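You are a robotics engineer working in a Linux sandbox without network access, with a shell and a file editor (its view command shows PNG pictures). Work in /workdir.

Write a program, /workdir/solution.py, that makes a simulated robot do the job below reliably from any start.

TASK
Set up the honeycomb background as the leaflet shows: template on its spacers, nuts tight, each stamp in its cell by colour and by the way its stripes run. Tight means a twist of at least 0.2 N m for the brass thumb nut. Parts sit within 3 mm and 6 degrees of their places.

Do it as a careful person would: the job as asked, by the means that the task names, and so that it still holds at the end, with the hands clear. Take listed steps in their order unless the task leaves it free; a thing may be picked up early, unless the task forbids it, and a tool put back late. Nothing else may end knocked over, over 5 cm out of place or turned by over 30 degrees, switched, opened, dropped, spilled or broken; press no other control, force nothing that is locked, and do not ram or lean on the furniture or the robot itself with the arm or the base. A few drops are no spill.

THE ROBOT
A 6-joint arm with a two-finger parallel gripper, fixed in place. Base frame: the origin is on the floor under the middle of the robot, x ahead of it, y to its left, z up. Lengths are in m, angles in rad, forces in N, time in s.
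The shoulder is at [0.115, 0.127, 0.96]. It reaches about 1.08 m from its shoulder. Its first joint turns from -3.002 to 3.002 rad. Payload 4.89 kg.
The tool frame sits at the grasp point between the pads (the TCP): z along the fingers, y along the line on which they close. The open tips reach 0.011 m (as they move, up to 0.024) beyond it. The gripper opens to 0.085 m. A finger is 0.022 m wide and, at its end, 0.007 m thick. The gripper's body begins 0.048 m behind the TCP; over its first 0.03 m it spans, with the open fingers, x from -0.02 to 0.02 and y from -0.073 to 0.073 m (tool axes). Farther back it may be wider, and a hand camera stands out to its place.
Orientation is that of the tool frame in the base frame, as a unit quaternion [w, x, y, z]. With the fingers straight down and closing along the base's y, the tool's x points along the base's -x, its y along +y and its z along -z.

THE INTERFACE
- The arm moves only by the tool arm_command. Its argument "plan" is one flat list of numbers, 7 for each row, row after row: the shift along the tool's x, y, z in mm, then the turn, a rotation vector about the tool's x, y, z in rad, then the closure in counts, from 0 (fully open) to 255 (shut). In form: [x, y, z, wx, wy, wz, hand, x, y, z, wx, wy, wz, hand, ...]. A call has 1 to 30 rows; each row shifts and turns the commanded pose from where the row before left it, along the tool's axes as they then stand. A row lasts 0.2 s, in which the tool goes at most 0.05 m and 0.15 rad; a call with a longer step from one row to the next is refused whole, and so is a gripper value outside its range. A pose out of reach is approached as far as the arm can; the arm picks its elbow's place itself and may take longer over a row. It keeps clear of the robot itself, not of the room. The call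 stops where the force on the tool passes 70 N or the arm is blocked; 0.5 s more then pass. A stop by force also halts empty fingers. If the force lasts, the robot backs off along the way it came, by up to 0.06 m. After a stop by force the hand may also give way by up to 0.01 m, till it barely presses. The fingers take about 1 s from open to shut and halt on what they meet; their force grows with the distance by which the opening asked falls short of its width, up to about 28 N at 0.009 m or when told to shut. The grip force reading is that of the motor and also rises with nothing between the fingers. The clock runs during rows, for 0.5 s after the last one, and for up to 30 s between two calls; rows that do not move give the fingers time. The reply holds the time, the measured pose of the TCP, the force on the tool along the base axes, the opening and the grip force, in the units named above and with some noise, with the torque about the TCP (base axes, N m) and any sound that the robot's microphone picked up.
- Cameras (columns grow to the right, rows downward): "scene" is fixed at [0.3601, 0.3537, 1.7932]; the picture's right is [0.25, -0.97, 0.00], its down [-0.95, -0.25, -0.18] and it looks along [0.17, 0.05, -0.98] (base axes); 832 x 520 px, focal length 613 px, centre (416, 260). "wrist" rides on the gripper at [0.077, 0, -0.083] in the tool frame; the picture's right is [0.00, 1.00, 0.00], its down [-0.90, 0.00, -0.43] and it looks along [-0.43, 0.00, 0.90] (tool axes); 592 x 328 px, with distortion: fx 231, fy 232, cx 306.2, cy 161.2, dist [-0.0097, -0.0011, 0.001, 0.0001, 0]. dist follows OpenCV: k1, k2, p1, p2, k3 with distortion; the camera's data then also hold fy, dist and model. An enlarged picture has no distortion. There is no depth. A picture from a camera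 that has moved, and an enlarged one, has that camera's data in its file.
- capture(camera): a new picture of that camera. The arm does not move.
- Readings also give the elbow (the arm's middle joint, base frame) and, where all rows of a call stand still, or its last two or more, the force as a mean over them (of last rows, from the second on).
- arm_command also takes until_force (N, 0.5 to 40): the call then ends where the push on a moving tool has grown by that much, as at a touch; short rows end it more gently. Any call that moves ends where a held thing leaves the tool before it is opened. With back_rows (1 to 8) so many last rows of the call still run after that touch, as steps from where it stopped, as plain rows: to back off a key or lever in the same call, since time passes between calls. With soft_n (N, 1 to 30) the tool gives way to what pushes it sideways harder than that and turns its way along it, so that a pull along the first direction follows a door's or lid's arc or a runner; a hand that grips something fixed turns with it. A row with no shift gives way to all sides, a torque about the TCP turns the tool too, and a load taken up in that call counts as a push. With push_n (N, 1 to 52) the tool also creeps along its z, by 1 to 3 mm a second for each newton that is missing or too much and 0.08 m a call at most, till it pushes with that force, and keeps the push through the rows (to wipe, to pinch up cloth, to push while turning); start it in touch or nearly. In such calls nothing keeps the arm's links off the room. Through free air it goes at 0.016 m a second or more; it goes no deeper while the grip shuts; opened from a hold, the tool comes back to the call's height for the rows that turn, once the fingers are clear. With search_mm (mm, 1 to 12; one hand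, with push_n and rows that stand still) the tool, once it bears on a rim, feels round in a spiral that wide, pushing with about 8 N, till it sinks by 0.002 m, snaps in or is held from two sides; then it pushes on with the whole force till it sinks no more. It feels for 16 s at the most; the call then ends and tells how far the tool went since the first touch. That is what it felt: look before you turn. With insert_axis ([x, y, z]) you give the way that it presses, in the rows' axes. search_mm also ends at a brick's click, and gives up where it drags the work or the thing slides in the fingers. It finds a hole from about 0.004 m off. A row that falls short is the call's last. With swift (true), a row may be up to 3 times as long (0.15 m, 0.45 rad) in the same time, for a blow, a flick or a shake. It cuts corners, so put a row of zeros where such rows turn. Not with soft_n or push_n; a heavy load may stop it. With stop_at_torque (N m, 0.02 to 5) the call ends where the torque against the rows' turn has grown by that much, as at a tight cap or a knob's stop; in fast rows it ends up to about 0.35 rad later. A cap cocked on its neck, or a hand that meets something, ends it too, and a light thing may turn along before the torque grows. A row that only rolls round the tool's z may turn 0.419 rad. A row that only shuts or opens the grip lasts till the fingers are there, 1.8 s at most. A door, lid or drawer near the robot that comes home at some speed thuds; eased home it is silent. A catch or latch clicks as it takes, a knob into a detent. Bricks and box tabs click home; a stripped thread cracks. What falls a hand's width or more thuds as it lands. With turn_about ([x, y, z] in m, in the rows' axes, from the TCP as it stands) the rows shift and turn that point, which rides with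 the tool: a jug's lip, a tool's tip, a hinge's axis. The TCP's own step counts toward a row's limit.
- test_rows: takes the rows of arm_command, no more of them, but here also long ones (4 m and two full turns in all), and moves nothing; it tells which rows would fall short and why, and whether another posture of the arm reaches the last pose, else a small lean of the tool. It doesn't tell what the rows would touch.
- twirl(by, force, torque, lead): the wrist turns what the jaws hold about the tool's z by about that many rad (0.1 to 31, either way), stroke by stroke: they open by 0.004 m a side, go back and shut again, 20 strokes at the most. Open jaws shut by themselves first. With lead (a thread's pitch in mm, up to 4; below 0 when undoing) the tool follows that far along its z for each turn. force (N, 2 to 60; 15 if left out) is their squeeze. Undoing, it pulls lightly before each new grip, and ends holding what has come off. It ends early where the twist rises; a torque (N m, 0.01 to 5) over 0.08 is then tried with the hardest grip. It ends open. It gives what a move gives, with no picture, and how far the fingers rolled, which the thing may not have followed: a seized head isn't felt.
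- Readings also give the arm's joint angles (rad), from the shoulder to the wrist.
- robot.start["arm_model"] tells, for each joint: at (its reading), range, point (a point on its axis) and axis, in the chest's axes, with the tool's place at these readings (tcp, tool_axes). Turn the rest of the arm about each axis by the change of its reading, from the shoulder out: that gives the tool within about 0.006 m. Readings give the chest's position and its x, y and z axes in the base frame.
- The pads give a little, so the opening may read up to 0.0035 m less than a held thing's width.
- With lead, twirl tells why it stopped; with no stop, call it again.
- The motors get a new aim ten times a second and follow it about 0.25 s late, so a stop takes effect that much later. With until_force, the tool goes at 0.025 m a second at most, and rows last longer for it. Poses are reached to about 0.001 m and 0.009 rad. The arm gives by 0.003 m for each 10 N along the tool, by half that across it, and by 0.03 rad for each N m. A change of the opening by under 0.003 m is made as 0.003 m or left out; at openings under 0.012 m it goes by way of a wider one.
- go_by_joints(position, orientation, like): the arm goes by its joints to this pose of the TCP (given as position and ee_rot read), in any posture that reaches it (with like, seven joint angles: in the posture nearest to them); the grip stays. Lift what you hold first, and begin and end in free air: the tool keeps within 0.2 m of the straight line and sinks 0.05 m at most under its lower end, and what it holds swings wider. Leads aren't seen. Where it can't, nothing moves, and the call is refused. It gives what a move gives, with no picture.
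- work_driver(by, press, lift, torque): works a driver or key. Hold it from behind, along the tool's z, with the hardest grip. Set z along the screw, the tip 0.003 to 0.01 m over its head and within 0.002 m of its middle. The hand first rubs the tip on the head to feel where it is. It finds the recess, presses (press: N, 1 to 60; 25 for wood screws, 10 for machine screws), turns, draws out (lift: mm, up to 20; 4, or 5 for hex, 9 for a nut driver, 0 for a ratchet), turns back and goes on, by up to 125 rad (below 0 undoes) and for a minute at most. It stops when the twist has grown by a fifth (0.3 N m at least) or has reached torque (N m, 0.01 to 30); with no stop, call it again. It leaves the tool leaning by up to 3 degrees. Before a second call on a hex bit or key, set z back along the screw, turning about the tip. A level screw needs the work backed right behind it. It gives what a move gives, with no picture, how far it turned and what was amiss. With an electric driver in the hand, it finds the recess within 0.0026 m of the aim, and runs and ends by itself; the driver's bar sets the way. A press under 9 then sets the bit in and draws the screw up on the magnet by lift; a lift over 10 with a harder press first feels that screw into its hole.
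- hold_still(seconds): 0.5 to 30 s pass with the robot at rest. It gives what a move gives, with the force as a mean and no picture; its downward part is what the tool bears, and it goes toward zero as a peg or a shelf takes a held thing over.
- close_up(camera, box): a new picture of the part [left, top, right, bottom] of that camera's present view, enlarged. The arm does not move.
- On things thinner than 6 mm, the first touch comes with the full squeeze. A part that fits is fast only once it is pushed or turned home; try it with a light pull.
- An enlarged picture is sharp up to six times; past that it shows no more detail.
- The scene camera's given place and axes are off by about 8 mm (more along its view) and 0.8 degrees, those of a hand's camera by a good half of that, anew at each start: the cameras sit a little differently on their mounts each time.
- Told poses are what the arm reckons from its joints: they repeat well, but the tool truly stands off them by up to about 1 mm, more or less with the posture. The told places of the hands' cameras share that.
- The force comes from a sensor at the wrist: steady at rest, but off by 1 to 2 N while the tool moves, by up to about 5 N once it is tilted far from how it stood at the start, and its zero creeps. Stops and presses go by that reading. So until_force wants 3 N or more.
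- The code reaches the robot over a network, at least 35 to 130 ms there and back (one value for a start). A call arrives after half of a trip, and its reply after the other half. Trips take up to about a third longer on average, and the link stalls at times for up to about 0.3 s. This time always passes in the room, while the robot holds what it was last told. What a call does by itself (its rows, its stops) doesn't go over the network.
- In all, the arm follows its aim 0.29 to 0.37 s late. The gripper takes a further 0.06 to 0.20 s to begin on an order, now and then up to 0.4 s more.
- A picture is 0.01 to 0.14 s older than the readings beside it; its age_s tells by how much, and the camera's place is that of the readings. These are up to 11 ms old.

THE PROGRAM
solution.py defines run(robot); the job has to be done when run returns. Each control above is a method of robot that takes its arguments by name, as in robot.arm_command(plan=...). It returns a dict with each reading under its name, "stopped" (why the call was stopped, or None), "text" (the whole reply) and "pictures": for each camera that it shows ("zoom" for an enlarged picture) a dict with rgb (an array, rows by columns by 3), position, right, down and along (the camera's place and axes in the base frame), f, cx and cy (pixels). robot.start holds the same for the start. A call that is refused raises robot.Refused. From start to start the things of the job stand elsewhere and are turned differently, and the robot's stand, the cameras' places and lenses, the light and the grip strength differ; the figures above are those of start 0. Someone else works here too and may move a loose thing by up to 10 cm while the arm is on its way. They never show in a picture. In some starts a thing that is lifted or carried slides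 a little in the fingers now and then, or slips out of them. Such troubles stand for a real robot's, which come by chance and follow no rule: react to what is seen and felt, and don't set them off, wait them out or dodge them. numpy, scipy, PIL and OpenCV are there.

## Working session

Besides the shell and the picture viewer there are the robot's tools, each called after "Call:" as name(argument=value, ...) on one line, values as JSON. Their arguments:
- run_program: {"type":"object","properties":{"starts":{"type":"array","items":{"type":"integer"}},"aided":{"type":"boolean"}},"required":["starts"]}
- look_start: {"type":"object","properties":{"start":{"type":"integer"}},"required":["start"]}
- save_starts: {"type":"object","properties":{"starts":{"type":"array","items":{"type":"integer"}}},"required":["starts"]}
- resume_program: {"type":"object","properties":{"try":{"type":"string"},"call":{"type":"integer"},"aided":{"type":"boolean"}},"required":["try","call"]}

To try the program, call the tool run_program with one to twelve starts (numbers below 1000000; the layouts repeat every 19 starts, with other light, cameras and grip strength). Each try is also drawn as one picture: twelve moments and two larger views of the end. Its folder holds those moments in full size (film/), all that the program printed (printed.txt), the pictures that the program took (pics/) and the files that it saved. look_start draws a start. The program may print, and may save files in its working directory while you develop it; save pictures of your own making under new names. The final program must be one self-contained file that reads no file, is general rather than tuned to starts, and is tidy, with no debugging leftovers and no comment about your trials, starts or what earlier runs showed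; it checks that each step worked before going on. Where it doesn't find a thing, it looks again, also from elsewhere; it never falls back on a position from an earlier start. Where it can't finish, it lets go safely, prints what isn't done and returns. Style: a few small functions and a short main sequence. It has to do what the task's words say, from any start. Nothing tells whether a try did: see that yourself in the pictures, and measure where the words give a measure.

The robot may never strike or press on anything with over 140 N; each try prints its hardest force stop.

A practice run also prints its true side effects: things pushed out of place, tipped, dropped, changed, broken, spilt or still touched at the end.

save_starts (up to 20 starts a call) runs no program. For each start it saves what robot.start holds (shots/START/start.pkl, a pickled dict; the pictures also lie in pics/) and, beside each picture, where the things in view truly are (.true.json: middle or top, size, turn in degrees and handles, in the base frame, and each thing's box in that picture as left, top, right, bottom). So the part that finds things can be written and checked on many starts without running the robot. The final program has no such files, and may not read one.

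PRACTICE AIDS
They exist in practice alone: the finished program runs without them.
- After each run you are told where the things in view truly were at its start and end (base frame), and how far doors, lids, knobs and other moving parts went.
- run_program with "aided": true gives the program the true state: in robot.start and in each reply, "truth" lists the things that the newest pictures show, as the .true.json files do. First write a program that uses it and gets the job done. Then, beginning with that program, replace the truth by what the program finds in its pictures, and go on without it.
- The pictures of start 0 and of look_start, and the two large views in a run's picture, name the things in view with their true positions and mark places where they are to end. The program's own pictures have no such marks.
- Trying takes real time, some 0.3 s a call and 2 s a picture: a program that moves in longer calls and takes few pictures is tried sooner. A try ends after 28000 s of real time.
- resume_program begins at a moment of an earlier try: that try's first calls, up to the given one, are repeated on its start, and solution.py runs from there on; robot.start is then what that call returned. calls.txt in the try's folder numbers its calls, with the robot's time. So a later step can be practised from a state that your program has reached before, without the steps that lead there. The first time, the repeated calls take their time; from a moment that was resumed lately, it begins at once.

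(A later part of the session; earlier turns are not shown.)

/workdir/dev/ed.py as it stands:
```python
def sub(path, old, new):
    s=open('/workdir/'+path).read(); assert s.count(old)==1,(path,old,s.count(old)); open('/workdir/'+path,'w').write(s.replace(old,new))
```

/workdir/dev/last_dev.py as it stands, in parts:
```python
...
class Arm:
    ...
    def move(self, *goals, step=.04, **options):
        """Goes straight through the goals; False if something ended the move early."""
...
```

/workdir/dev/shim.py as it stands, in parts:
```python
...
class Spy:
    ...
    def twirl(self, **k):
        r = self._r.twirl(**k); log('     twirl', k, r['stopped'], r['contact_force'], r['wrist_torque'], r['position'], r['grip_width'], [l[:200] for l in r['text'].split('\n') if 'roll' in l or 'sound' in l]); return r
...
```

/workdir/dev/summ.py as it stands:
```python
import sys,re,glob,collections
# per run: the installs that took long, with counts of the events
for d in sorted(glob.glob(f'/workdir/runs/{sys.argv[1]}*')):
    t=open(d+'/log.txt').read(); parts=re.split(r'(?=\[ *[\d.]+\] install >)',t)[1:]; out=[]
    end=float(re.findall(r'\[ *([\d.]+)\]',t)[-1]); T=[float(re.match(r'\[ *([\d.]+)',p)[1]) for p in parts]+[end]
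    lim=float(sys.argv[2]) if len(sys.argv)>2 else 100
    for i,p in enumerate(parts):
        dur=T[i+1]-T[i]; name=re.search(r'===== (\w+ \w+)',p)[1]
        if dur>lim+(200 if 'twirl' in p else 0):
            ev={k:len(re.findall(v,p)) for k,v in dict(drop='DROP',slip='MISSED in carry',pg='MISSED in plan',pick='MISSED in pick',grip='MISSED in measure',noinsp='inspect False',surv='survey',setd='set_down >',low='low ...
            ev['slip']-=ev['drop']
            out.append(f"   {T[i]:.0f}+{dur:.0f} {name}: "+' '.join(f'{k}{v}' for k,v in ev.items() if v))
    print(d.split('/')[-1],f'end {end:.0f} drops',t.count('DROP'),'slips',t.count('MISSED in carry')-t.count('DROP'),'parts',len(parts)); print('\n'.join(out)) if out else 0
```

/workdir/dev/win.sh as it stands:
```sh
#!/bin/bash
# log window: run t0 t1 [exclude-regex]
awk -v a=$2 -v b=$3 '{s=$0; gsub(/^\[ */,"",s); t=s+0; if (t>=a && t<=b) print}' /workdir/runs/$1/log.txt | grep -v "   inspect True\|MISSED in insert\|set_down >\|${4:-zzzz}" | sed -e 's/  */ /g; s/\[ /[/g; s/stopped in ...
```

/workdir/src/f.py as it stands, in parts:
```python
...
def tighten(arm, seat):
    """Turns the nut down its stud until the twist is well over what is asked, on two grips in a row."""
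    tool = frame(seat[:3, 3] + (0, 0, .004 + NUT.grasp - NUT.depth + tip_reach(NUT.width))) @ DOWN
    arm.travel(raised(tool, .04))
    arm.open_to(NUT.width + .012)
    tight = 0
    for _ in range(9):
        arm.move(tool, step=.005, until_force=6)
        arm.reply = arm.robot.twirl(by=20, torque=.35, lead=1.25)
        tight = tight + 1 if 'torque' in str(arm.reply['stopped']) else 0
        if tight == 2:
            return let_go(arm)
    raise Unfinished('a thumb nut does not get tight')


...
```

Call:
run_program(starts=[209,210,211,212,213,214,216,219,220,222,224,226], aided=true)

```text
start 209: the program ran to its end; ended at 1124 s after 475 calls; force stops 0; side effects: none; picture: runs/022_start209/film.png
truly, at the start (base frame, m): honeycomb template middle [0.382, 0.686, 0.761], turned -45.0 degrees; white spacer middle [0.223, 0.612, 0.754], turned 73.0 degrees; white spacer middle [0.233, 0.545, 0.754], turned 137.0 degrees; gold hexagon stamp middle [0.697, 0.357, 0.774], turned -40.0 degrees; copper hexagon stamp middle [0.746, 0.407, 0.774], turned -54.0 degrees; striped hexagon stamp middle [0.7, 0.255, 0.774], turned -45.0 degrees; copper hexagon stamp middle [0.75, 0.304, 0.774], turned -33.0 degrees; gold hexagon stamp middle [0.799, 0.354, 0.774], turned -49.0 degrees; gold hexagon stamp middle [0.753, 0.202, 0.774], turned -40.0 degrees; copper hexagon stamp middle [0.814, 0.233, 0.774], turned -39.0 degrees; striped hexagon stamp middle [0.852, 0.301, 0.774], turned -45.0 degrees; copper hexagon stamp middle [0.606, 0.204, 0.774], turned 53.0 degrees; gold hexagon stamp middle [0.647, 0.308, 0.774], turned -49.0 degrees; brass thumb nut middle [0.355, 0.571, 0.757], turned 96.0 degrees; brass thumb nut middle [0.355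, 0.393, 0.753], turned 126.0 degrees; green project board middle [0.537, 0.467, 0.748], turned -45.0 degrees
truly, at the end (base frame, m): honeycomb template middle [0.57, 0.499, 0.774], turned -45.0 degrees; white spacer middle [0.639, 0.428, 0.765], turned 73.0 degrees; gold hexagon stamp middle [0.573, 0.446, 0.785], turned -45.0 degrees; copper hexagon stamp middle [0.545, 0.474, 0.785], turned -45.0 degrees; striped hexagon stamp middle [0.517, 0.502, 0.785], turned -44.0 degrees; copper hexagon stamp middle [0.594, 0.524, 0.785], turned -46.0 degrees; gold hexagon stamp middle [0.555, 0.513, 0.785], turned -46.0 degrees; gold hexagon stamp middle [0.584, 0.484, 0.785], turned -44.0 degrees; copper hexagon stamp middle [0.527, 0.541, 0.785], turned -46.0 degrees; striped hexagon stamp middle [0.623, 0.494, 0.785], turned 15.0 degrees; copper hexagon stamp middle [0.613, 0.456, 0.785], turned 75.0 degrees; gold hexagon stamp middle [0.566, 0.551, 0.785], turned -45.0 degrees; brass thumb nut middle [0.499, 0.569, 0.786], turned 81.0 degrees; brass thumb nut middle [0.64, 0.428, 0.786], turned 75.0 degrees; stamp platform middle [0.569, 0.499, 0.77], turned -45.0 degrees; green project board middle [0.537, 0.467, 0.748], turned -45.0 degrees

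start 210: the program ran to its end; ended at 1123 s after 472 calls; force stops 0; side effects: none; picture: runs/022_start210/film.png
truly, at the start (base frame, m): honeycomb template middle [0.346, 0.792, 0.761], turned -45.0 degrees; white spacer middle [0.13, 0.714, 0.754], turned -99.0 degrees; white spacer middle [0.198, 0.646, 0.754], turned 71.0 degrees; gold hexagon stamp middle [0.661, 0.463, 0.774], turned -40.0 degrees; copper hexagon stamp middle [0.711, 0.513, 0.774], turned -54.0 degrees; striped hexagon stamp middle [0.631, 0.337, 0.774], turned -150.0 degrees; copper hexagon stamp middle [0.73, 0.411, 0.774], turned 122.0 degrees; gold hexagon stamp middle [0.764, 0.46, 0.774], turned -49.0 degrees; gold hexagon stamp middle [0.762, 0.213, 0.765], turned 91.0 degrees; copper hexagon stamp middle [0.767, 0.357, 0.774], turned -54.0 degrees; striped hexagon stamp middle [0.83, 0.39, 0.774], turned -66.0 degrees; copper hexagon stamp middle [0.545, 0.381, 0.774], turned -54.0 degrees; gold hexagon stamp middle [0.612, 0.414, 0.774], turned -49.0 degrees; brass thumb nut middle [0.274, 0.612, 0.757], turned 165.0 degrees; brass thumb nut middle [0.363, 0.513, 0.757], turned -162.0 degrees
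truly, at the end (base frame, m): honeycomb template middle [0.534, 0.604, 0.774], turned -45.0 degrees; white spacer middle [0.604, 0.533, 0.765], turned -101.0 degrees; gold hexagon stamp middle [0.52, 0.619, 0.785], turned -45.0 degrees; copper hexagon stamp middle [0.559, 0.628, 0.785], turned -165.0 degrees; striped hexagon stamp middle [0.587, 0.6, 0.785], turned -163.0 degrees; copper hexagon stamp middle [0.491, 0.647, 0.785], turned 135.0 degrees; gold hexagon stamp middle [0.548, 0.59, 0.785], turned -45.0 degrees; gold hexagon stamp middle [0.538, 0.551, 0.785], turned 74.0 degrees; copper hexagon stamp middle [0.577, 0.562, 0.785], turned -45.0 degrees; striped hexagon stamp middle [0.481, 0.608, 0.785], turned -47.0 degrees; copper hexagon stamp middle [0.509, 0.58, 0.785], turned -46.0 degrees; gold hexagon stamp middle [0.53, 0.657, 0.785], turned -45.0 degrees; brass thumb nut middle [0.463, 0.675, 0.786], turned 142.0 degrees; brass thumb nut middle [0.604, 0.534, 0.786], turned -176.0 degrees; stamp platform middle [0.534, 0.604, 0.77], turned -45.0 degrees; green project board middle [0.502, 0.573, 0.748], turned -45.0 degrees

start 211: the program ran to its end; ended at 1168 s after 518 calls; force stops 0; side effects: none; picture: runs/022_start211/film.png
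truly, at the start (base frame, m): honeycomb template middle [0.346, 0.651, 0.761], turned -45.0 degrees; white spacer middle [0.177, 0.566, 0.754], turned -175.0 degrees; white spacer middle [0.232, 0.525, 0.754], turned 138.0 degrees; gold hexagon stamp middle [0.661, 0.322, 0.774], turned -40.0 degrees; copper hexagon stamp middle [0.711, 0.371, 0.774], turned -54.0 degrees; striped hexagon stamp middle [0.633, 0.202, 0.774], turned 78.0 degrees; copper hexagon stamp middle [0.714, 0.269, 0.774], turned -33.0 degrees; gold hexagon stamp middle [0.764, 0.318, 0.774], turned -49.0 degrees; gold hexagon stamp middle [0.735, 0.115, 0.774], turned 88.0 degrees; copper hexagon stamp middle [0.749, 0.213, 0.774], turned 6.0 degrees; striped hexagon stamp middle [0.817, 0.265, 0.774], turned -45.0 degrees; copper hexagon stamp middle [0.532, 0.239, 0.774], turned 3.0 degrees; gold hexagon stamp middle [0.612, 0.272, 0.774], turned -49.0 degrees; brass thumb nut middle [0.281, 0.452, 0.757], turned 104.0 degrees; brass thumb nut middle [0.35, 0.431, 0.757], turned 132.0 degrees; green project board middle [0.502, 0.431, 0.748], turned -45.0 degrees
truly, at the end (base frame, m): honeycomb template middle [0.534, 0.463, 0.774], turned -45.0 degrees; gold hexagon stamp middle [0.531, 0.516, 0.785], turned -44.0 degrees; copper hexagon stamp middle [0.559, 0.488, 0.785], turned -45.0 degrees; striped hexagon stamp middle [0.588, 0.46, 0.785], turned 15.0 degrees; copper hexagon stamp middle [0.492, 0.506, 0.785], turned -44.0 degrees; gold hexagon stamp middle [0.52, 0.477, 0.785], turned -46.0 degrees; gold hexagon stamp middle [0.539, 0.411, 0.785], turned 75.0 degrees; copper hexagon stamp middle [0.51, 0.439, 0.785], turned 15.0 degrees; striped hexagon stamp middle [0.481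, 0.467, 0.785], turned -45.0 degrees; copper hexagon stamp middle [0.577, 0.421, 0.785], turned 14.0 degrees; gold hexagon stamp middle [0.549, 0.449, 0.785], turned -45.0 degrees; brass thumb nut middle [0.605, 0.393, 0.786], turned -83.0 degrees; brass thumb nut middle [0.463, 0.534, 0.786], turned 121.0 degrees; stamp platform middle [0.534, 0.463, 0.77], turned -45.0 degrees; green project board middle [0.502, 0.431, 0.748], turned -45.0 degrees; honeycomb leaflet middle [0.718, 0.659, 0.873], turned -51.0 degrees

start 212: the program ran to its end; ended at 1102 s after 484 calls; force stops 0; side effects: none; picture: runs/022_start212/film.png
truly, at the start (base frame, m): honeycomb template middle [0.346, 0.863, 0.761], turned -45.0 degrees; white spacer middle [0.142, 0.75, 0.749], turned 142.0 degrees; white spacer middle [0.231, 0.776, 0.754], turned 70.0 degrees; gold hexagon stamp middle [0.661, 0.534, 0.774], turned -40.0 degrees; copper hexagon stamp middle [0.694, 0.605, 0.774], turned 20.0 degrees; striped hexagon stamp middle [0.665, 0.431, 0.774], turned -45.0 degrees; copper hexagon stamp middle [0.714, 0.481, 0.774], turned -33.0 degrees; gold hexagon stamp middle [0.764, 0.53, 0.774], turned -49.0 degrees; gold hexagon stamp middle [0.852, 0.354, 0.765], turned -104.0 degrees; copper hexagon stamp middle [0.776, 0.405, 0.774], turned 62.0 degrees; striped hexagon stamp middle [0.817, 0.477, 0.774], turned -45.0 degrees; copper hexagon stamp middle [0.561, 0.402, 0.774], turned -136.0 degrees; gold hexagon stamp middle [0.63, 0.484, 0.774], turned 130.0 degrees; brass thumb nut middle [0.231, 0.661, 0.753], turned -40.0 degrees; brass thumb nut middle [0.366, 0.616, 0.757], turned 123.0 degrees
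truly, at the end (base frame, m): honeycomb template middle [0.534, 0.676, 0.774], turned -45.0 degrees; gold hexagon stamp middle [0.52, 0.69, 0.785], turned -45.0 degrees; copper hexagon stamp middle [0.559, 0.7, 0.785], turned 15.0 degrees; striped hexagon stamp middle [0.587, 0.673, 0.785], turned 15.0 degrees; copper hexagon stamp middle [0.492, 0.718, 0.785], turned -44.0 degrees; gold hexagon stamp middle [0.548, 0.661, 0.785], turned -45.0 degrees; gold hexagon stamp middle [0.538, 0.623, 0.785], turned -105.0 degrees; copper hexagon stamp middle [0.577, 0.633, 0.785], turned 75.0 degrees; striped hexagon stamp middle [0.482, 0.679, 0.785], turned -44.0 degrees; copper hexagon stamp middle [0.509, 0.651, 0.785], turned -165.0 degrees; gold hexagon stamp middle [0.53, 0.729, 0.785], turned 135.0 degrees; brass thumb nut middle [0.463, 0.746, 0.786], turned -102.0 degrees; brass thumb nut middle [0.605, 0.605, 0.786], turned 114.0 degrees; stamp platform middle [0.534, 0.675, 0.77], turned -45.0 degrees; green project board middle [0.502, 0.644, 0.748], turned -45.0 degrees; honeycomb leaflet middle [0.679, 0.926, 0.873], turned -44.0 degrees

start 213: the program ran to its end; ended at 1107 s after 442 calls; force stops 0; side effects: none; picture: runs/022_start213/film.png
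truly, at the start (base frame, m): honeycomb template middle [0.382, 0.686, 0.761], turned -45.0 degrees; white spacer middle [0.261, 0.619, 0.754], turned -101.0 degrees; white spacer middle [0.247, 0.549, 0.754], turned -4.0 degrees; gold hexagon stamp middle [0.697, 0.357, 0.774], turned -40.0 degrees; copper hexagon stamp middle [0.74, 0.444, 0.774], turned 125.0 degrees; striped hexagon stamp middle [0.7, 0.255, 0.774], turned -45.0 degrees; copper hexagon stamp middle [0.75, 0.304, 0.774], turned -33.0 degrees; gold hexagon stamp middle [0.799, 0.354, 0.774], turned -49.0 degrees; gold hexagon stamp middle [0.872, 0.179, 0.765], turned 20.0 degrees; copper hexagon stamp middle [0.803, 0.251, 0.774], turned -54.0 degrees; striped hexagon stamp middle [0.852, 0.301, 0.774], turned -45.0 degrees; copper hexagon stamp middle [0.631, 0.224, 0.774], turned -18.0 degrees; gold hexagon stamp middle [0.647, 0.308, 0.774], turned -49.0 degrees; brass thumb nut middle [0.281, 0.478, 0.752], turned 14.0 degrees; brass thumb nut middle [0.385, 0.46, 0.757], turned -118.0 degrees; green project board middle [0.537, 0.467, 0.748], turned -45.0 degrees
truly, at the end (base frame, m): honeycomb template middle [0.57, 0.498, 0.774], turned -45.0 degrees; gold hexagon stamp middle [0.566, 0.551, 0.785], turned -45.0 degrees; copper hexagon stamp middle [0.611, 0.456, 0.785], turned 135.0 degrees; striped hexagon stamp middle [0.516, 0.502, 0.785], turned -45.0 degrees; copper hexagon stamp middle [0.594, 0.523, 0.785], turned -45.0 degrees; gold hexagon stamp middle [0.573, 0.445, 0.785], turned -45.0 degrees; gold hexagon stamp middle [0.556, 0.512, 0.785], turned 15.0 degrees; copper hexagon stamp middle [0.527, 0.54, 0.785], turned -45.0 degrees; striped hexagon stamp middle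 [0.622, 0.494, 0.785], turned 15.0 degrees; copper hexagon stamp middle [0.545, 0.474, 0.785], turned 14.0 degrees; gold hexagon stamp middle [0.584, 0.484, 0.785], turned -44.0 degrees; brass thumb nut middle [0.499, 0.569, 0.786], turned 9.0 degrees; brass thumb nut middle [0.64, 0.428, 0.786], turned -132.0 degrees; stamp platform middle [0.569, 0.499, 0.77], turned -45.0 degrees; green project board middle [0.537, 0.467, 0.748], turned -45.0 degrees; honeycomb leaflet middle [0.759, 0.726, 0.873], turned -58.0 degrees

start 214: the program ran to its end; ended at 1043 s after 429 calls; force stops 0; side effects: none; picture: runs/022_start214/film.png
truly, at the start (base frame, m): honeycomb template middle [0.382, 0.827, 0.761], turned -45.0 degrees; white spacer middle [0.196, 0.781, 0.754], turned 121.0 degrees; white spacer middle [0.291, 0.666, 0.754], turned 33.0 degrees; gold hexagon stamp middle [0.697, 0.499, 0.774], turned -40.0 degrees; copper hexagon stamp middle [0.733, 0.557, 0.774], turned 170.0 degrees; striped hexagon stamp middle [0.69, 0.387, 0.774], turned -123.0 degrees; copper hexagon stamp middle [0.773, 0.443, 0.774], turned -138.0 degrees; gold hexagon stamp middle [0.799, 0.509, 0.774], turned 0.0 degrees; gold hexagon stamp middle [0.788, 0.322, 0.774], turned -5.0 degrees; copper hexagon stamp middle [0.803, 0.392, 0.774], turned -54.0 degrees; striped hexagon stamp middle [0.852, 0.442, 0.774], turned -45.0 degrees; copper hexagon stamp middle [0.571, 0.358, 0.774], turned 103.0 degrees; gold hexagon stamp middle [0.647, 0.449, 0.774], turned -49.0 degrees; brass thumb nut middle [0.336, 0.675, 0.757], turned -45.0 degrees; brass thumb nut middle [0.325, 0.61, 0.757], turned 41.0 degrees; green project board middle [0.537,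 0.608, 0.748], turned -45.0 degrees
truly, at the end (base frame, m): honeycomb template middle [0.57, 0.641, 0.774], turned -45.0 degrees; gold hexagon stamp middle [0.584, 0.626, 0.785], turned -45.0 degrees; copper hexagon stamp middle [0.594, 0.665, 0.785], turned -165.0 degrees; striped hexagon stamp middle [0.622, 0.637, 0.785], turned -166.0 degrees; copper hexagon stamp middle [0.527, 0.683, 0.785], turned 135.0 degrees; gold hexagon stamp middle [0.556, 0.655, 0.785], turned 16.0 degrees; gold hexagon stamp middle [0.573, 0.588, 0.785], turned 16.0 degrees; copper hexagon stamp middle [0.612, 0.599, 0.785], turned -45.0 degrees; striped hexagon stamp middle [0.517, 0.645, 0.785], turned -46.0 degrees; copper hexagon stamp middle [0.545, 0.616, 0.785], turned 76.0 degrees; gold hexagon stamp middle [0.566, 0.694, 0.785], turned -46.0 degrees; brass thumb nut middle [0.499, 0.711, 0.786], turned -69.0 degrees; brass thumb nut middle [0.64, 0.569, 0.786], turned 20.0 degrees; stamp platform middle [0.569, 0.64, 0.77], turned -45.0 degrees; green project board middle [0.537, 0.608, 0.748], turned -45.0 degrees; honeycomb leaflet middle [0.787, 0.799, 0.873], turned -38.0 degrees

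start 216: the program ran to its end; ended at 1062 s after 224 calls; force stops 0; side effects: none; picture: runs/022_start216/film.png
truly, at the start (base frame, m): honeycomb template middle [0.488, 0.721, 0.761], turned -45.0 degrees; white spacer middle [0.334, 0.601, 0.754], turned -38.0 degrees; white spacer middle [0.412, 0.596, 0.754], turned -7.0 degrees; gold hexagon stamp middle [0.783, 0.411, 0.774], turned 38.0 degrees; copper hexagon stamp middle [0.852, 0.442, 0.774], turned -54.0 degrees; striped hexagon stamp middle [0.806, 0.29, 0.774], turned -45.0 degrees; copper hexagon stamp middle [0.873, 0.327, 0.774], turned 124.0 degrees; gold hexagon stamp middle [0.905, 0.389, 0.774], turned -49.0 degrees; gold hexagon stamp middle [0.945, 0.196, 0.765], turned 125.0 degrees; copper hexagon stamp middle [0.909, 0.286, 0.774], turned -54.0 degrees; striped hexagon stamp middle [0.958, 0.336, 0.774], turned -45.0 degrees; copper hexagon stamp middle [0.739, 0.268, 0.774], turned -170.0 degrees; gold hexagon stamp middle [0.759, 0.331, 0.774], turned -46.0 degrees; brass thumb nut middle [0.428, 0.532, 0.757], turned -104.0 degrees; brass thumb nut middle [0.456, 0.462, 0.757], turned 142.0 degrees
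truly, at the end (base frame, m): honeycomb template middle [0.676, 0.534, 0.774], turned -45.0 degrees; gold hexagon stamp middle [0.783, 0.411, 0.774], turned 38.0 degrees; copper hexagon stamp middle [0.852, 0.442, 0.774], turned -54.0 degrees; striped hexagon stamp middle [0.806, 0.29, 0.774], turned -45.0 degrees; copper hexagon stamp middle [0.873, 0.327, 0.774], turned 124.0 degrees; gold hexagon stamp middle [0.905, 0.389, 0.774], turned -49.0 degrees; gold hexagon stamp middle [0.945, 0.196, 0.765], turned 125.0 degrees; copper hexagon stamp middle [0.909, 0.286, 0.774], turned -54.0 degrees; striped hexagon stamp middle [0.958, 0.336, 0.774], turned -45.0 degrees; copper hexagon stamp middle [0.739, 0.268, 0.774], turned -170.0 degrees; gold hexagon stamp middle [0.759, 0.331, 0.774], turned -46.0 degrees; brass thumb nut middle [0.604, 0.604, 0.786], turned -117.0 degrees; brass thumb nut middle [0.746, 0.463, 0.786], turned 136.0 degrees; stamp platform middle [0.675, 0.534, 0.77], turned -45.0 degrees; green project board middle [0.644, 0.502, 0.748], turned -45.0 degrees; honeycomb leaflet middle [0.917, 0.677, 0.873], turned -41.0 degrees
Not done: nuts, stamps (a thumb nut does not get tight).

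start 219: the program ran to its end; ended at 1070 s after 453 calls; force stops 0; side effects: none; picture: runs/022_start219/film.png
truly, at the start (base frame, m): honeycomb template middle [0.346, 0.721, 0.761], turned -45.0 degrees; white spacer middle [0.167, 0.584, 0.749], turned -32.0 degrees; white spacer middle [0.26, 0.571, 0.754], turned 9.0 degrees; gold hexagon stamp middle [0.661, 0.392, 0.774], turned -40.0 degrees; copper hexagon stamp middle [0.717, 0.468, 0.774], turned -19.0 degrees; striped hexagon stamp middle [0.623, 0.268, 0.774], turned 44.0 degrees; copper hexagon stamp middle [0.715, 0.327, 0.774], turned 58.0 degrees; gold hexagon stamp middle [0.764, 0.366, 0.774], turned -161.0 degrees; gold hexagon stamp middle [0.857, 0.216, 0.765], turned 48.0 degrees; copper hexagon stamp middle [0.767, 0.286, 0.774], turned -54.0 degrees; striped hexagon stamp middle [0.817, 0.336, 0.774], turned -45.0 degrees; copper hexagon stamp middle [0.529, 0.218, 0.769], turned -10.0 degrees; gold hexagon stamp middle [0.612, 0.343, 0.774], turned -49.0 degrees; brass thumb nut middle [0.24, 0.517, 0.75], turned 111.0 degrees; brass thumb nut middle [0.32, 0.452, 0.757], turned 60.0 degrees
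truly, at the end (base frame, m): honeycomb template middle [0.534, 0.534, 0.774], turned -45.0 degrees; gold hexagon stamp middle [0.548, 0.52, 0.785], turned -45.0 degrees; copper hexagon stamp middle [0.578, 0.491, 0.785], turned 75.0 degrees; striped hexagon stamp middle [0.482, 0.538, 0.785], turned -46.0 degrees; copper hexagon stamp middle [0.492, 0.576, 0.785], turned 74.0 degrees; gold hexagon stamp middle [0.52, 0.547, 0.785], turned -165.0 degrees; gold hexagon stamp middle [0.538, 0.481, 0.785], turned 74.0 degrees; copper hexagon stamp middle [0.559, 0.558, 0.785], turned -45.0 degrees; striped hexagon stamp middle [0.587, 0.529, 0.785], turned 15.0 degrees; copper hexagon stamp middle [0.51, 0.51, 0.785], turned -45.0 degrees; gold hexagon stamp middle [0.53, 0.586, 0.785], turned -45.0 degrees; brass thumb nut middle [0.463, 0.605, 0.786], turned 96.0 degrees; brass thumb nut middle [0.605, 0.463, 0.786], turned 44.0 degrees; stamp platform middle [0.534, 0.534, 0.77], turned -45.0 degrees; green project board middle [0.502, 0.502, 0.748], turned -45.0 degrees; honeycomb leaflet middle [0.733, 0.744, 0.873], turned -55.0 degrees

start 220: the program ran to its end; ended at 1008 s after 447 calls; force stops 0; side effects: none; picture: runs/022_start220/film.png
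truly, at the start (base frame, m): honeycomb template middle [0.417, 0.651, 0.761], turned -45.0 degrees; white spacer middle [0.258, 0.61, 0.754], turned 1.0 degrees; white spacer middle [0.273, 0.522, 0.754], turned -77.0 degrees; gold hexagon stamp middle [0.74, 0.354, 0.774], turned -150.0 degrees; copper hexagon stamp middle [0.785, 0.396, 0.774], turned -14.0 degrees; striped hexagon stamp middle [0.729, 0.19, 0.774], turned -86.0 degrees; copper hexagon stamp middle [0.785, 0.269, 0.774], turned -33.0 degrees; gold hexagon stamp middle [0.834, 0.318, 0.774], turned -49.0 degrees; gold hexagon stamp middle [0.848, 0.125, 0.769], turned -94.0 degrees; copper hexagon stamp middle [0.853, 0.216, 0.774], turned -36.0 degrees; striped hexagon stamp middle [0.887, 0.265, 0.774], turned -45.0 degrees; copper hexagon stamp middle [0.642, 0.154, 0.774], turned -52.0 degrees; gold hexagon stamp middle [0.682, 0.272, 0.774], turned -49.0 degrees; brass thumb nut middle [0.323, 0.429, 0.749], turned -117.0 degrees; brass thumb nut middle [0.379, 0.371, 0.748], turned 141.0 degrees
truly, at the end (base frame, m): honeycomb template middle [0.604, 0.464, 0.774], turned -45.0 degrees; gold hexagon stamp middle [0.59, 0.478, 0.785], turned -165.0 degrees; copper hexagon stamp middle [0.646, 0.421, 0.785], turned 14.0 degrees; striped hexagon stamp middle [0.552, 0.467, 0.785], turned -45.0 degrees; copper hexagon stamp middle [0.629, 0.488, 0.785], turned -46.0 degrees; gold hexagon stamp middle [0.618, 0.449, 0.785], turned -46.0 degrees; gold hexagon stamp middle [0.608, 0.41, 0.785], turned -45.0 degrees; copper hexagon stamp middle [0.562, 0.506, 0.785], turned -45.0 degrees; striped hexagon stamp middle [0.657, 0.459, 0.785], turned 15.0 degrees; copper hexagon stamp middle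 [0.58, 0.439, 0.785], turned -45.0 degrees; gold hexagon stamp middle [0.6, 0.516, 0.785], turned -45.0 degrees; brass thumb nut middle [0.534, 0.534, 0.786], turned -144.0 degrees; brass thumb nut middle [0.675, 0.392, 0.786], turned 139.0 degrees; stamp platform middle [0.605, 0.463, 0.77], turned -45.0 degrees; green project board middle [0.573, 0.431, 0.748], turned -45.0 degrees; honeycomb leaflet middle [0.833, 0.676, 0.873], turned -43.0 degrees

start 222: the program ran to its end; ended at 1136 s after 490 calls; force stops 0; side effects: none; picture: runs/022_start222/film.png
truly, at the start (base frame, m): honeycomb template middle [0.382, 0.827, 0.761], turned -45.0 degrees; white spacer middle [0.175, 0.72, 0.749], turned -44.0 degrees; white spacer middle [0.233, 0.664, 0.745], turned 101.0 degrees; gold hexagon stamp middle [0.679, 0.513, 0.774], turned 177.0 degrees; copper hexagon stamp middle [0.735, 0.578, 0.774], turned -174.0 degrees; striped hexagon stamp middle [0.7, 0.396, 0.774], turned -45.0 degrees; copper hexagon stamp middle [0.75, 0.445, 0.774], turned -33.0 degrees; gold hexagon stamp middle [0.799, 0.495, 0.774], turned -49.0 degrees; gold hexagon stamp middle [0.733, 0.304, 0.774], turned 172.0 degrees; copper hexagon stamp middle [0.803, 0.392, 0.774], turned -54.0 degrees; striped hexagon stamp middle [0.852, 0.442, 0.774], turned -45.0 degrees; copper hexagon stamp middle [0.547, 0.371, 0.774], turned 55.0 degrees; gold hexagon stamp middle [0.651, 0.436, 0.774], turned 131.0 degrees; brass thumb nut middle [0.31, 0.694, 0.757], turned 85.0 degrees; brass thumb nut middle [0.29, 0.601, 0.753], turned -41.0 degrees
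truly, at the end (base frame, m): honeycomb template middle [0.57, 0.64, 0.774], turned -45.0 degrees; gold hexagon stamp middle [0.573, 0.587, 0.785], turned -165.0 degrees; copper hexagon stamp middle [0.612, 0.598, 0.785], turned -164.0 degrees; striped hexagon stamp middle [0.516, 0.644, 0.785], turned -45.0 degrees; copper hexagon stamp middle [0.594, 0.665, 0.785], turned -45.0 degrees; gold hexagon stamp middle [0.584, 0.626, 0.785], turned -46.0 degrees; gold hexagon stamp middle [0.555, 0.654, 0.785], turned -165.0 degrees; copper hexagon stamp middle [0.527, 0.683, 0.785], turned -45.0 degrees; striped hexagon stamp middle [0.622, 0.636, 0.785], turned 15.0 degrees; copper hexagon stamp middle [0.545, 0.616, 0.785], turned 76.0 degrees; gold hexagon stamp middle [0.566, 0.693, 0.785], turned 135.0 degrees; brass thumb nut middle [0.499, 0.711, 0.786], turned 77.0 degrees; brass thumb nut middle [0.64, 0.569, 0.786], turned -136.0 degrees; stamp platform middle [0.569, 0.64, 0.77], turned -45.0 degrees; green project board middle [0.537, 0.608, 0.748], turned -45.0 degrees; honeycomb leaflet middle [0.695, 0.923, 0.873], turned -30.0 degrees

start 224: the program ran to its end; ended at 1051 s after 446 calls; force stops 0; side effects: none; picture: runs/022_start224/film.png
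truly, at the start (base frame, m): honeycomb template middle [0.382, 0.827, 0.761], turned -45.0 degrees; white spacer middle [0.213, 0.705, 0.754], turned -72.0 degrees; white spacer middle [0.286, 0.725, 0.754], turned -45.0 degrees; gold hexagon stamp middle [0.697, 0.499, 0.774], turned -40.0 degrees; copper hexagon stamp middle [0.746, 0.548, 0.774], turned -54.0 degrees; striped hexagon stamp middle [0.7, 0.396, 0.774], turned -45.0 degrees; copper hexagon stamp middle [0.75, 0.445, 0.774], turned -33.0 degrees; gold hexagon stamp middle [0.799, 0.495, 0.774], turned -49.0 degrees; gold hexagon stamp middle [0.721, 0.342, 0.774], turned -48.0 degrees; copper hexagon stamp middle [0.803, 0.392, 0.774], turned -54.0 degrees; striped hexagon stamp middle [0.852, 0.442, 0.774], turned -45.0 degrees; copper hexagon stamp middle [0.54, 0.391, 0.774], turned -99.0 degrees; gold hexagon stamp middle [0.626, 0.467, 0.774], turned 73.0 degrees; brass thumb nut middle [0.269, 0.66, 0.757], turned -93.0 degrees; brass thumb nut middle [0.337, 0.687, 0.757], turned 91.0 degrees
truly, at the end (base frame, m): honeycomb template middle [0.57, 0.64, 0.774], turned -45.0 degrees; gold hexagon stamp middle [0.583, 0.626, 0.785], turned -46.0 degrees; copper hexagon stamp middle [0.594, 0.664, 0.785], turned -45.0 degrees; striped hexagon stamp middle [0.622, 0.636, 0.785], turned 15.0 degrees; copper hexagon stamp middle [0.612, 0.597, 0.785], turned -45.0 degrees; gold hexagon stamp middle [0.573, 0.587, 0.785], turned -46.0 degrees; gold hexagon stamp middle [0.555, 0.654, 0.785], turned -44.0 degrees; copper hexagon stamp middle [0.527, 0.683, 0.785], turned -45.0 degrees; striped hexagon stamp middle [0.517, 0.645, 0.785], turned -45.0 degrees; copper hexagon stamp middle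 [0.545, 0.616, 0.785], turned -104.0 degrees; gold hexagon stamp middle [0.565, 0.693, 0.785], turned 75.0 degrees; brass thumb nut middle [0.64, 0.569, 0.786], turned -105.0 degrees; brass thumb nut middle [0.499, 0.711, 0.786], turned 74.0 degrees; stamp platform middle [0.569, 0.64, 0.77], turned -45.0 degrees; green project board middle [0.537, 0.608, 0.748], turned -45.0 degrees; honeycomb leaflet middle [0.817, 0.803, 0.873], turned -52.0 degrees

start 226: the program ran to its end; ended at 1088 s after 466 calls; force stops 0; side effects: none; picture: runs/022_start226/film.png
truly, at the start (base frame, m): honeycomb template middle [0.417, 0.651, 0.761], turned -45.0 degrees; white spacer middle [0.194, 0.59, 0.754], turned 67.0 degrees; white spacer middle [0.247, 0.51, 0.749], turned -169.0 degrees; gold hexagon stamp middle [0.75, 0.342, 0.774], turned 178.0 degrees; copper hexagon stamp middle [0.774, 0.406, 0.774], turned -47.0 degrees; striped hexagon stamp middle [0.735, 0.219, 0.774], turned -45.0 degrees; copper hexagon stamp middle [0.785, 0.269, 0.774], turned -33.0 degrees; gold hexagon stamp middle [0.832, 0.329, 0.774], turned -102.0 degrees; gold hexagon stamp middle [0.839, 0.121, 0.769], turned 73.0 degrees; copper hexagon stamp middle [0.838, 0.216, 0.774], turned -54.0 degrees; striped hexagon stamp middle [0.887, 0.265, 0.774], turned -45.0 degrees; copper hexagon stamp middle [0.564, 0.216, 0.774], turned 99.0 degrees; gold hexagon stamp middle [0.672, 0.3, 0.774], turned 108.0 degrees; brass thumb nut middle [0.293, 0.466, 0.752], turned 18.0 degrees; brass thumb nut middle [0.39, 0.383, 0.757], turned 142.0 degrees
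truly, at the end (base frame, m): honeycomb template middle [0.605, 0.463, 0.774], turned -45.0 degrees; gold hexagon stamp middle [0.619, 0.449, 0.785], turned -164.0 degrees; copper hexagon stamp middle [0.629, 0.488, 0.785], turned -46.0 degrees; striped hexagon stamp middle [0.657, 0.46, 0.785], turned 15.0 degrees; copper hexagon stamp middle [0.562, 0.506, 0.785], turned -46.0 degrees; gold hexagon stamp middle [0.59, 0.478, 0.785], turned -106.0 degrees; gold hexagon stamp middle [0.608, 0.411, 0.785], turned 135.0 degrees; copper hexagon stamp middle [0.647, 0.422, 0.785], turned -45.0 degrees; striped hexagon stamp middle [0.551, 0.467, 0.785], turned -45.0 degrees; copper hexagon stamp middle [0.581, 0.439, 0.785], turned 75.0 degrees; gold hexagon stamp middle [0.6, 0.516, 0.785], turned 76.0 degrees; brass thumb nut middle [0.534, 0.534, 0.786], turned 28.0 degrees; brass thumb nut middle [0.675, 0.393, 0.786], turned 126.0 degrees; stamp platform middle [0.605, 0.463, 0.77], turned -45.0 degrees; green project board middle [0.573, 0.431, 0.748], turned -45.0 degrees; honeycomb leaflet middle [0.792, 0.681, 0.873], turned -57.0 degrees
```

```bash
cd /workdir; python dev/summ.py 022 90; grep -h "twirl\|=====" runs/022_start216/log.txt | cut -c1-330 | tail -22; echo; grep -h "twirl" runs/022_start214/log.txt | cut -c1-330
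```

```text
022_start209 end 1124 drops 0 slips 1 parts 15
022_start210 end 1123 drops 0 slips 0 parts 15
   657+130 copper stamp: surv2 setd1 low3
022_start211 end 1168 drops 0 slips 0 parts 15
   153+305 gold thumb: surv3 setd1 unseat2
   458+309 gold thumb: pick2 surv4 setd1
022_start212 end 1102 drops 0 slips 0 parts 15
022_start213 end 1107 drops 0 slips 0 parts 15
022_start214 end 1043 drops 0 slips 0 parts 15
022_start216 end 1062 drops 0 slips 1 parts 5
   62+93 white spacer: slip1 pick1 surv3
   456+605 gold thumb: surv1
022_start219 end 1070 drops 0 slips 0 parts 15
022_start220 end 1008 drops 0 slips 0 parts 15
022_start222 end 1136 drops 0 slips 0 parts 15
   71+102 white spacer: pick1 surv3 setd1
022_start224 end 1051 drops 0 slips 0 parts 15
022_start226 end 1088 drops 0 slips 0 parts 15
[  24.5] install > ===== white spacer [-100.    0.    0.]
[  61.9] install > ===== white spacer [100.   0.   0.]
[ 154.8] install > ===== pink template [ 0.  0. 10.]
[ 212.8] install > ===== gold thumb nut [-100.    0.   18.]
[ 261.3]      twirl {'by': 20, 'torque': 0.35, 'lead': 1.25} None [0.0, -0.5, 0.2] [0.06, 0.02, 0.0] [0.6046, 0.6052, 0.8064] 0.0412 ['fingers rolled: 18.5']
[ 332.3]      twirl {'by': 20, 'torque': 0.35, 'lead': 1.25} None [-0.1, -0.4, -0.1] [0.06, 0.0, 0.0] [0.6042, 0.6048, 0.8061] 0.0412 ['fingers rolled: 18.5']
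[ 404.5]      twirl {'by': 20, 'torque': 0.35, 'lead': 1.25} the twist at the wrist rose to the torque asked for [0.0, -0.1, 0.0] [0.0, 0.02, 0.0] [0.6046, 0.6054, 0.8097] 0.0412 ['fingers rolled: 1.134']
[ 422.4]      twirl {'by': 20, 'torque': 0.35, 'lead': 1.25} the twist at the wrist rose to the torque asked for [0.2, -0.3, -0.2] [0.04, 0.05, 0.0] [0.6044, 0.6054, 0.8101] 0.0418 ['fingers rolled: 3.508']
[ 456.4] install > ===== gold thumb nut [100.   0.  18.]
[ 499.7]      twirl {'by': 20, 'torque': 0.35, 'lead': 1.25} None [-0.6, 0.1, 0.3] [-0.02, -0.08, 0.0] [0.7463, 0.464, 0.8073] 0.0403 ['fingers rolled: 18.675']
[ 571.5]      twirl {'by': 20, 'torque': 0.35, 'lead': 1.25} None [-0.1, -0.1, 0.3] [0.0, 0.01, -0.01] [0.7465, 0.4642, 0.8056] 0.0412 ['fingers rolled: 18.675']
[ 642.6]      twirl {'by': 20, 'torque': 0.35, 'lead': 1.25} None [-0.4, -0.1, 0.0] [-0.01, -0.05, 0.0] [0.7462, 0.4639, 0.8087] 0.0415 ['fingers rolled: 12.392']
[ 714.8]      twirl {'by': 20, 'torque': 0.35, 'lead': 1.25} None [0.1, 0.1, -0.3] [-0.02, 0.02, 0.0] [0.7464, 0.4644, 0.8088] 0.0415 ['fingers rolled: 15.551']
[ 787.9]      twirl {'by': 20, 'torque': 0.35, 'lead': 1.25} the twist at the wrist rose to the torque asked for [0.0, -0.4, 0.1] [0.04, 0.02, 0.0] [0.7466, 0.4641, 0.8104] 0.0409 ['fingers rolled: 3.438']
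[ 818.6]      twirl {'by': 20, 'torque': 0.35, 'lead': 1.25} None [-0.3, 0.0, -0.3] [-0.01, -0.04, -0.01] [0.7464, 0.4641, 0.8098] 0.0415 ['fingers rolled: 10.263']
[ 884.7]      twirl {'by': 20, 'torque': 0.35, 'lead': 1.25} the twist at the wrist rose to the torque asked for [0.0, -0.9, 0.0] [0.11, 0.02, 0.01] [0.7467, 0.4644, 0.8104] 0.0415 ['fingers rolled: 2.985']
[ 916.2]      twirl {'by': 20, 'torque': 0.35, 'lead': 1.25} None [-0.7, -0.5, -0.8] [0.05, -0.07, -0.01] [0.7464, 0.4643, 0.8096] 0.0412 ['fingers rolled: 12.392']
[ 989.8]      twirl {'by': 20, 'torque': 0.35, 'lead': 1.25} None [-0.1, -0.6, -0.1] [0.08, -0.01, -0.02] [0.7462, 0.4639, 0.8078] 0.0412 ['fingers rolled: 13.945']

[ 227.7]      twirl {'by': 20, 'torque': 0.35, 'lead': 1.25} None [-0.1, -0.8, 0.2] [0.12, -0.01, 0.0] [0.4988, 0.7111, 0.8069] 0.0409 ['fingers rolled: 18.326']
[ 299.9]      twirl {'by': 20, 'torque': 0.35, 'lead': 1.25} None [-0.5, -0.7, -0.1] [0.12, -0.07, 0.01] [0.4985, 0.7104, 0.8073] 0.0405 ['fingers rolled: 18.326']
[ 372.0]      twirl {'by': 20, 'torque': 0.35, 'lead': 1.25} the twist at the wrist rose to the torque asked for [-0.5, -0.5, 0.1] [0.1, -0.06, 0.01] [0.4989, 0.7104, 0.8091] 0.0395 ['fingers rolled: 1.344']
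[ 390.4]      twirl {'by': 20, 'torque': 0.35, 'lead': 1.25} the twist at the wrist rose to the torque asked for [-0.3, 0.0, 0.0] [0.03, -0.04, 0.0] [0.4984, 0.7107, 0.8098] 0.0405 ['fingers rolled: 0.0']
[ 453.9]      twirl {'by': 20, 'torque': 0.35, 'lead': 1.25} None [0.2, -0.5, 0.3] [0.1, 0.03, 0.0] [0.6403, 0.5696, 0.805] 0.0405 ['fingers rolled: 18.5']
[ 525.6]      twirl {'by': 20, 'torque': 0.35, 'lead': 1.25} None [-0.1, -0.2, -0.2] [0.04, 0.0, 0.01] [0.6396, 0.5692, 0.8065] 0.0412 ['fingers rolled: 18.5']
[ 597.5]      twirl {'by': 20, 'torque': 0.35, 'lead': 1.25} the twist at the wrist rose to the torque asked for [0.2, 0.2, -0.4] [0.0, 0.03, -0.01] [0.6402, 0.5694, 0.8099] 0.0391 ['fingers rolled: 1.117']
[ 616.0]      twirl {'by': 20, 'torque': 0.35, 'lead': 1.25} the twist at the wrist rose to the torque asked for [-0.1, -0.3, -0.4] [0.06, 0.01, 0.01] [0.6402, 0.5696, 0.8097] 0.0412 ['fingers rolled: 0.0']
```

```bash
cd /workdir; tail -8 runs/022_start216/calls.txt | cut -c1-160; grep -n twirl runs/022_start216/calls.txt | cut -c1-100; cp solution.py /tmp/sol_dev.py; cat > solution.py <<'E'
def run(robot):
    def show(n, r): print(n, [round(v*1000,1) for v in r['position']], r['wrist_torque'][2], r['grip_width'], r['finger_force'], r['stopped'] and r['stopped'][:60])
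    r=robot.start; show('start', r)
    dz=(r['position'][2]-.8102)*1000
    robot.arm_command(plan=[0,0,dz,0,0,0,130])
    for sign in (1,-1):
        show('shut', robot.arm_command(plan=[0,0,0,0,0,0,255]))
        out=[]
        for i in range(10):
            r=robot.arm_command(plan=[0,0,0,0,0,sign*.025,255]*2+[0,0,0,0,0,0,255]*2); out.append(r['wrist_torque'][2])
        print(sign,out)
        robot.arm_command(plan=[0,0,0,0,0,0,130])
E
```

```text
217 884.7 s arm_command
218 914.5 s twirl
219 916.2 s arm_command
220 984.4 s twirl
221 989.8 s arm_command
222 1058.4 s twirl
223 1060.1 s arm_command
224 1061.8 s arm_command
167:167 327.4 s twirl
169:169 399.6 s twirl
171:171 420.9 s twirl
173:173 450.6 s twirl
206:206 566.2 s twirl
208:208 637.3 s twirl
210:210 709.5 s twirl
212:212 782.6 s twirl
214:214 817.1 s twirl
216:216 882.6 s twirl
218:218 914.5 s twirl
220:220 984.4 s twirl
222:222 1058.4 s twirl
```

Call:
resume_program(try="022_start216", call=212, aided=true)

```text
start 216: the program ran to its end; ended at 819 s after 25 calls; force stops 0; side effects: none; picture: runs/023_start216/film.png
truly, at the start (base frame, m): honeycomb template middle [0.488, 0.721, 0.761], turned -45.0 degrees; white spacer middle [0.334, 0.601, 0.754], turned -38.0 degrees; white spacer middle [0.412, 0.596, 0.754], turned -7.0 degrees; gold hexagon stamp middle [0.783, 0.411, 0.774], turned 38.0 degrees; copper hexagon stamp middle [0.852, 0.442, 0.774], turned -54.0 degrees; striped hexagon stamp middle [0.806, 0.29, 0.774], turned -45.0 degrees; copper hexagon stamp middle [0.873, 0.327, 0.774], turned 124.0 degrees; gold hexagon stamp middle [0.905, 0.389, 0.774], turned -49.0 degrees; gold hexagon stamp middle [0.945, 0.196, 0.765], turned 125.0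 degrees; copper hexagon stamp middle [0.909, 0.286, 0.774], turned -54.0 degrees; striped hexagon stamp middle [0.958, 0.336, 0.774], turned -45.0 degrees; copper hexagon stamp middle [0.739, 0.268, 0.774], turned -170.0 degrees; gold hexagon stamp middle [0.759, 0.331, 0.774], turned -46.0 degrees; brass thumb nut middle [0.428, 0.532, 0.757], turned -104.0 degrees; brass thumb nut middle [0.456, 0.462, 0.757], turned 142.0 degrees
truly, at the end (base frame, m): honeycomb template middle [0.676, 0.533, 0.774], turned -45.0 degrees; gold hexagon stamp middle [0.783, 0.411, 0.774], turned 38.0 degrees; copper hexagon stamp middle [0.852, 0.442, 0.774], turned -54.0 degrees; striped hexagon stamp middle [0.806, 0.29, 0.774], turned -45.0 degrees; copper hexagon stamp middle [0.873, 0.327, 0.774], turned 124.0 degrees; gold hexagon stamp middle [0.905, 0.389, 0.774], turned -49.0 degrees; gold hexagon stamp middle [0.945, 0.196, 0.765], turned 125.0 degrees; copper hexagon stamp middle [0.909, 0.286, 0.774], turned -54.0 degrees; striped hexagon stamp middle [0.958, 0.336, 0.774], turned -45.0 degrees; brass thumb nut middle [0.604, 0.604, 0.786], turned -117.0 degrees; brass thumb nut middle [0.746, 0.463, 0.786], turned 141.0 degrees; stamp platform middle [0.675, 0.534, 0.77], turned -45.0 degrees; green project board middle [0.644, 0.502, 0.748], turned -45.0 degrees; honeycomb leaflet middle [0.917, 0.677, 0.873], turned -41.0 degrees
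start [746.4, 464.4, 809.1] 0.0 0.0415 0.1 None
shut [746.4, 464.2, 810.1] 0.0 0.0273 22.5 None
1 [0.15, 0.18, 0.06, 0.1, 0.03, 0.01, -0.04, 0.01, 0.19, 0.24]
shut [746.7, 464.2, 810.2] 0.07 0.0264 22.9 None
-1 [-0.12, -0.26, -0.29, -0.18, -0.22, -0.16, -0.16, -0.15, -0.12, -0.07]
```

```bash
cd /workdir; python - <<'E'
exec(open('dev/ed.py').read())
sub('src/f.py','''    """Turns the nut down its stud until the twist is well over what is asked, on two grips in a row."""''','''    """Turns the nut down its stud until the twist is twice found well over what is asked.

    Pads that slip on the nut are asked for less and less twist, but never for under 0.25 N m.
    """''')
sub('src/f.py','''    tight = 0
    for _ in range(9):
        arm.move(tool, step=.005, until_force=6)
        arm.reply = arm.robot.twirl(by=20, torque=.35, lead=1.25)
        tight = tight + 1 if 'torque' in str(arm.reply['stopped']) else 0
        if tight == 2:
''','''    stops = 0
    for torque in [.35] * 4 + [.3] * 2 + [.25] * 6:
        arm.move(tool, step=.005, until_force=6)
        arm.reply = arm.robot.twirl(by=20, torque=torque, lead=1.25)
        stops += 'torque' in str(arm.reply['stopped'])
        if stops == 2:
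''')
E
dev/win.sh 022_start210 657 790 "survey" 140; echo; dev/win.sh 022_start211 153 270 "survey" 140
```

```text
[657.4] fit seated [59, 60] 0.62 off [-0.2 0. 0.5 4.5 20.9 -16.2] at [-39.9 34.7 0.5]
[657.4] seated True
[657.4] install > ===== copper stamp [0.2 34.5 0. ]
[665.6] bp [62, 63] 0.79 at [190. 60.1 -10.8] tilt 0.4
[665.6] pg tool [190.1 59.8 43.2] [-3. -6. 18.] held [0. 0. 54.] lean 0
[669.7] fit pick [64] 0.87 off [-0.1 0. -0.4 0.7 1.5 -0.3] at [190. 60.2 -11.2]
[676.3] pick w 0.0149 err [0.1 -0. -0.4 -2.4 3.3 -2.6]
[685.8] bp [65] 0.49 at [2.7 36.9 52.8] tilt 18.2 off [-2.6 1. 22.1 -126.1 291.4 -261.6]
[688.6] send 8 {'until_force': 6} at [0.1 38.8 74.1] [-15. 124. -239.] F [-0.6, 0.3, 0.1] w 0.0149 row 5: 
[689.7] send 12 {'until_force': 5} at [-0.2 39.3 73.6] [-13. 131. -246.] F [-0.5, 0.5, -0.1] w 0.0149 row 3: 
[707.1] send 2 {'push_n': 6, 'search_mm': 3} at [0.5 46. 69.7] [-8. 125. -295.] F [4.1, 0.6, 4.7] w 0.0149 ['the tool went since the first t
[707.1] lower False foot [2.5 9.6 37.9]
[708.6] bp [66] 0.55 at [3.1 43.5 51.5] tilt 17.5 off [-2.1 0.9 4.1 -118.3 64.8 -32.3]
[711.7] send 7 {'until_force': 6} at [-2.4 45.6 69.3] [-9. 243. -349.] F [0.1, 0.3, -1.0] w 0.0149 row 5: 
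[712.9] send 12 {'until_force': 5} at [-2.7 46.1 69.1] [-9. 265. -359.] F [0.4, 1.9, -0.6] w 0.0149 row 3: 
[726.8] send 2 {'push_n': 6, 'search_mm': 3} at [-3.2 50.8 64.7] [-1. 271. -399.] F [0.0, 0.4, 0.2] w 0.0149 row 2: it sank and bears again,
[726.8] lower False foot [1.5 11.4 37.7]
[728.4] bp [67] 0.57 at [-0.3 46.7 52.2] tilt 11.4 off [0.2 -2.6 3.2 -49.7 -14. -101.2]
[731.2] send 8 {'until_force': 6} at [-3.9 49.4 67.7] [14. 337. -439.] F [0.0, -0.4, -0.6] w 0.0149 row 5: 
[732.4] send 13 {'until_force': 5} at [-4.3 50. 67.1] [17. 347. -443.] F [0.4, 2.0, -0.4] w 0.0149 row 3: 
[736.7] send 2 {'push_n': 6, 'search_mm': 3} at [-5.9 53.5 62. ] [22. 365. -440.] F [-0.4, 0.9, 0.0] w 0.0149 row 2: it sank and bears again
[736.7] lower False foot [-2.3 12.7 38.9]
[746.0] send 5 {'until_force': 4} at [-6.2 -147.4 47.6] [3. -3. 1.] F [0.1, 0.5, 0.2] w 0.0149 row 4: 
[749.0] set_down near [-6. -148. 0.]
[758.7] bp [69, 70] 0.83 at [-20.8 -167.3 -10.7] tilt 0.4
[758.7] pg tool [-20.7 -167.6 43.2] [-0. -7. -138.] held [0. 0. 54.] lean 0
[762.8] fit pick [71] 0.88 off [0.2 0.1 -0.1 -1.2 -0.9 4.6] at [-20.7 -167.4 -10.8]
[769.5] pick w 0.0149 err [0.2 0.1 0.4 4.5 -1.7 0.9]
[775.6] bp [72] 0.83 at [-0.5 34.5 29.7] tilt 0.3 off [0.2 0.1 0. -2.4 -3.8 1.7]
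[780.3] lower True foot [0.5 -0.4 -0.2]
[787.9] fit seated [73, 74] 0.65 off [0.6 -0.4 -0.3 10.5 -4.9 1.5] at [0.9 34.8 -0.3]
[787.9] seated True
[787.9] install > ===== teal stamp [40.2 34.5 0. ]

[162.8] bp [34, 35] 0.81 at [-171. -187.3 -11.3] tilt 0.2
[162.8] pg tool [-170.8 -187.4 17.2] [-4. -2. -95.] held [0. 0. 28.4] lean 0
[167.5] fit pick [36] 0.8 off [0.5 -0.3 0.9 -11.4 -3. -8.4] at [-171. -187.9 -10.4]
[173.6] pick w 0.0272 err [-0.1 -0.2 -0.9 0.7 -1.5 1.6]
[180.2] bp [37] 0.90 at [-100.4 -1.2 43.4] tilt 0.3 off [0.4 -0.2 0.1 6.1 -2.1 80.2]
[183.6] send 6 {'until_force': 5} at [-99.9 0.8 56.1] [-3. 1. 125.] F [-2.2, -0.4, -1.3] w 0.0272 row 4: 
[183.6] lower True foot [-0. 0.4 9.7]
[190.6] fit seated [38, 39] 0.11 off [2.4 2.3 4.4 204.1 -139.9 3.5] at [-97.6 2.3 30.4]
[190.6] seated False
[194.6] fit seated [40, 41] 0.18 off [-0.9 -2.9 -7.9 -230.8 83.1 45.9] at [-100.9 -2.9 10.1]
[194.6] seated False
[202.0] bp [43, 44] 0.71 at [-104. -36.4 15.5] tilt 179.6
[202.0] pg tool [-116.5 -45. 22.9] [1117. 580. -1935.] held [1.2 0.1 16.8] lean 120
[216.6] fit pick [45] 0.74 off [0.6 0.5 -1.6 -0.7 8. -63. ] at [-104.7 -36.9 17.2]
[222.9] pick w 0.0264 err [-0.5 0.2 -0.4 -2.7 0.6 1.5]
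[232.4] send 5 {'until_force': 4} at [-172.3 -96.8 17.5] [4. -614. -3.] F [-1.9, 1.0, 0.2] w 0.0264 row 5: 
[235.2] set_down near [-172. -88. 0.]
[244.7] bp [47, 48] 0.82 at [-106.8 -152.9 -11.8] tilt 0.4
[244.7] pg tool [-106.8 -153.1 16.7] [0. -7. 69.] held [0. 0. 28.4] lean 0
[249.3] fit pick [49] 0.84 off [0.5 -0.1 1.2 -7.4 -8.4 45.4] at [-106.9 -153.4 -10.5]
[255.3] pick w 0.0272 err [-0. 0. 0.4 -1.2 4.9 -3.9]
[261.1] bp [50] 0.90 at [-99.7 -0.5 45.6] tilt 0.4 off [0.6 0.2 1.9 2.2 4.1 37.7]
[264.6] send 6 {'until_force': 5} at [-100. 0.4 52.4] [-1. 8. 36.] F [-0.6, 0.3, 0.4] w 0.0272 row 5: 
[264.6] lower True foot [0.2 -0.3 7.9]
```

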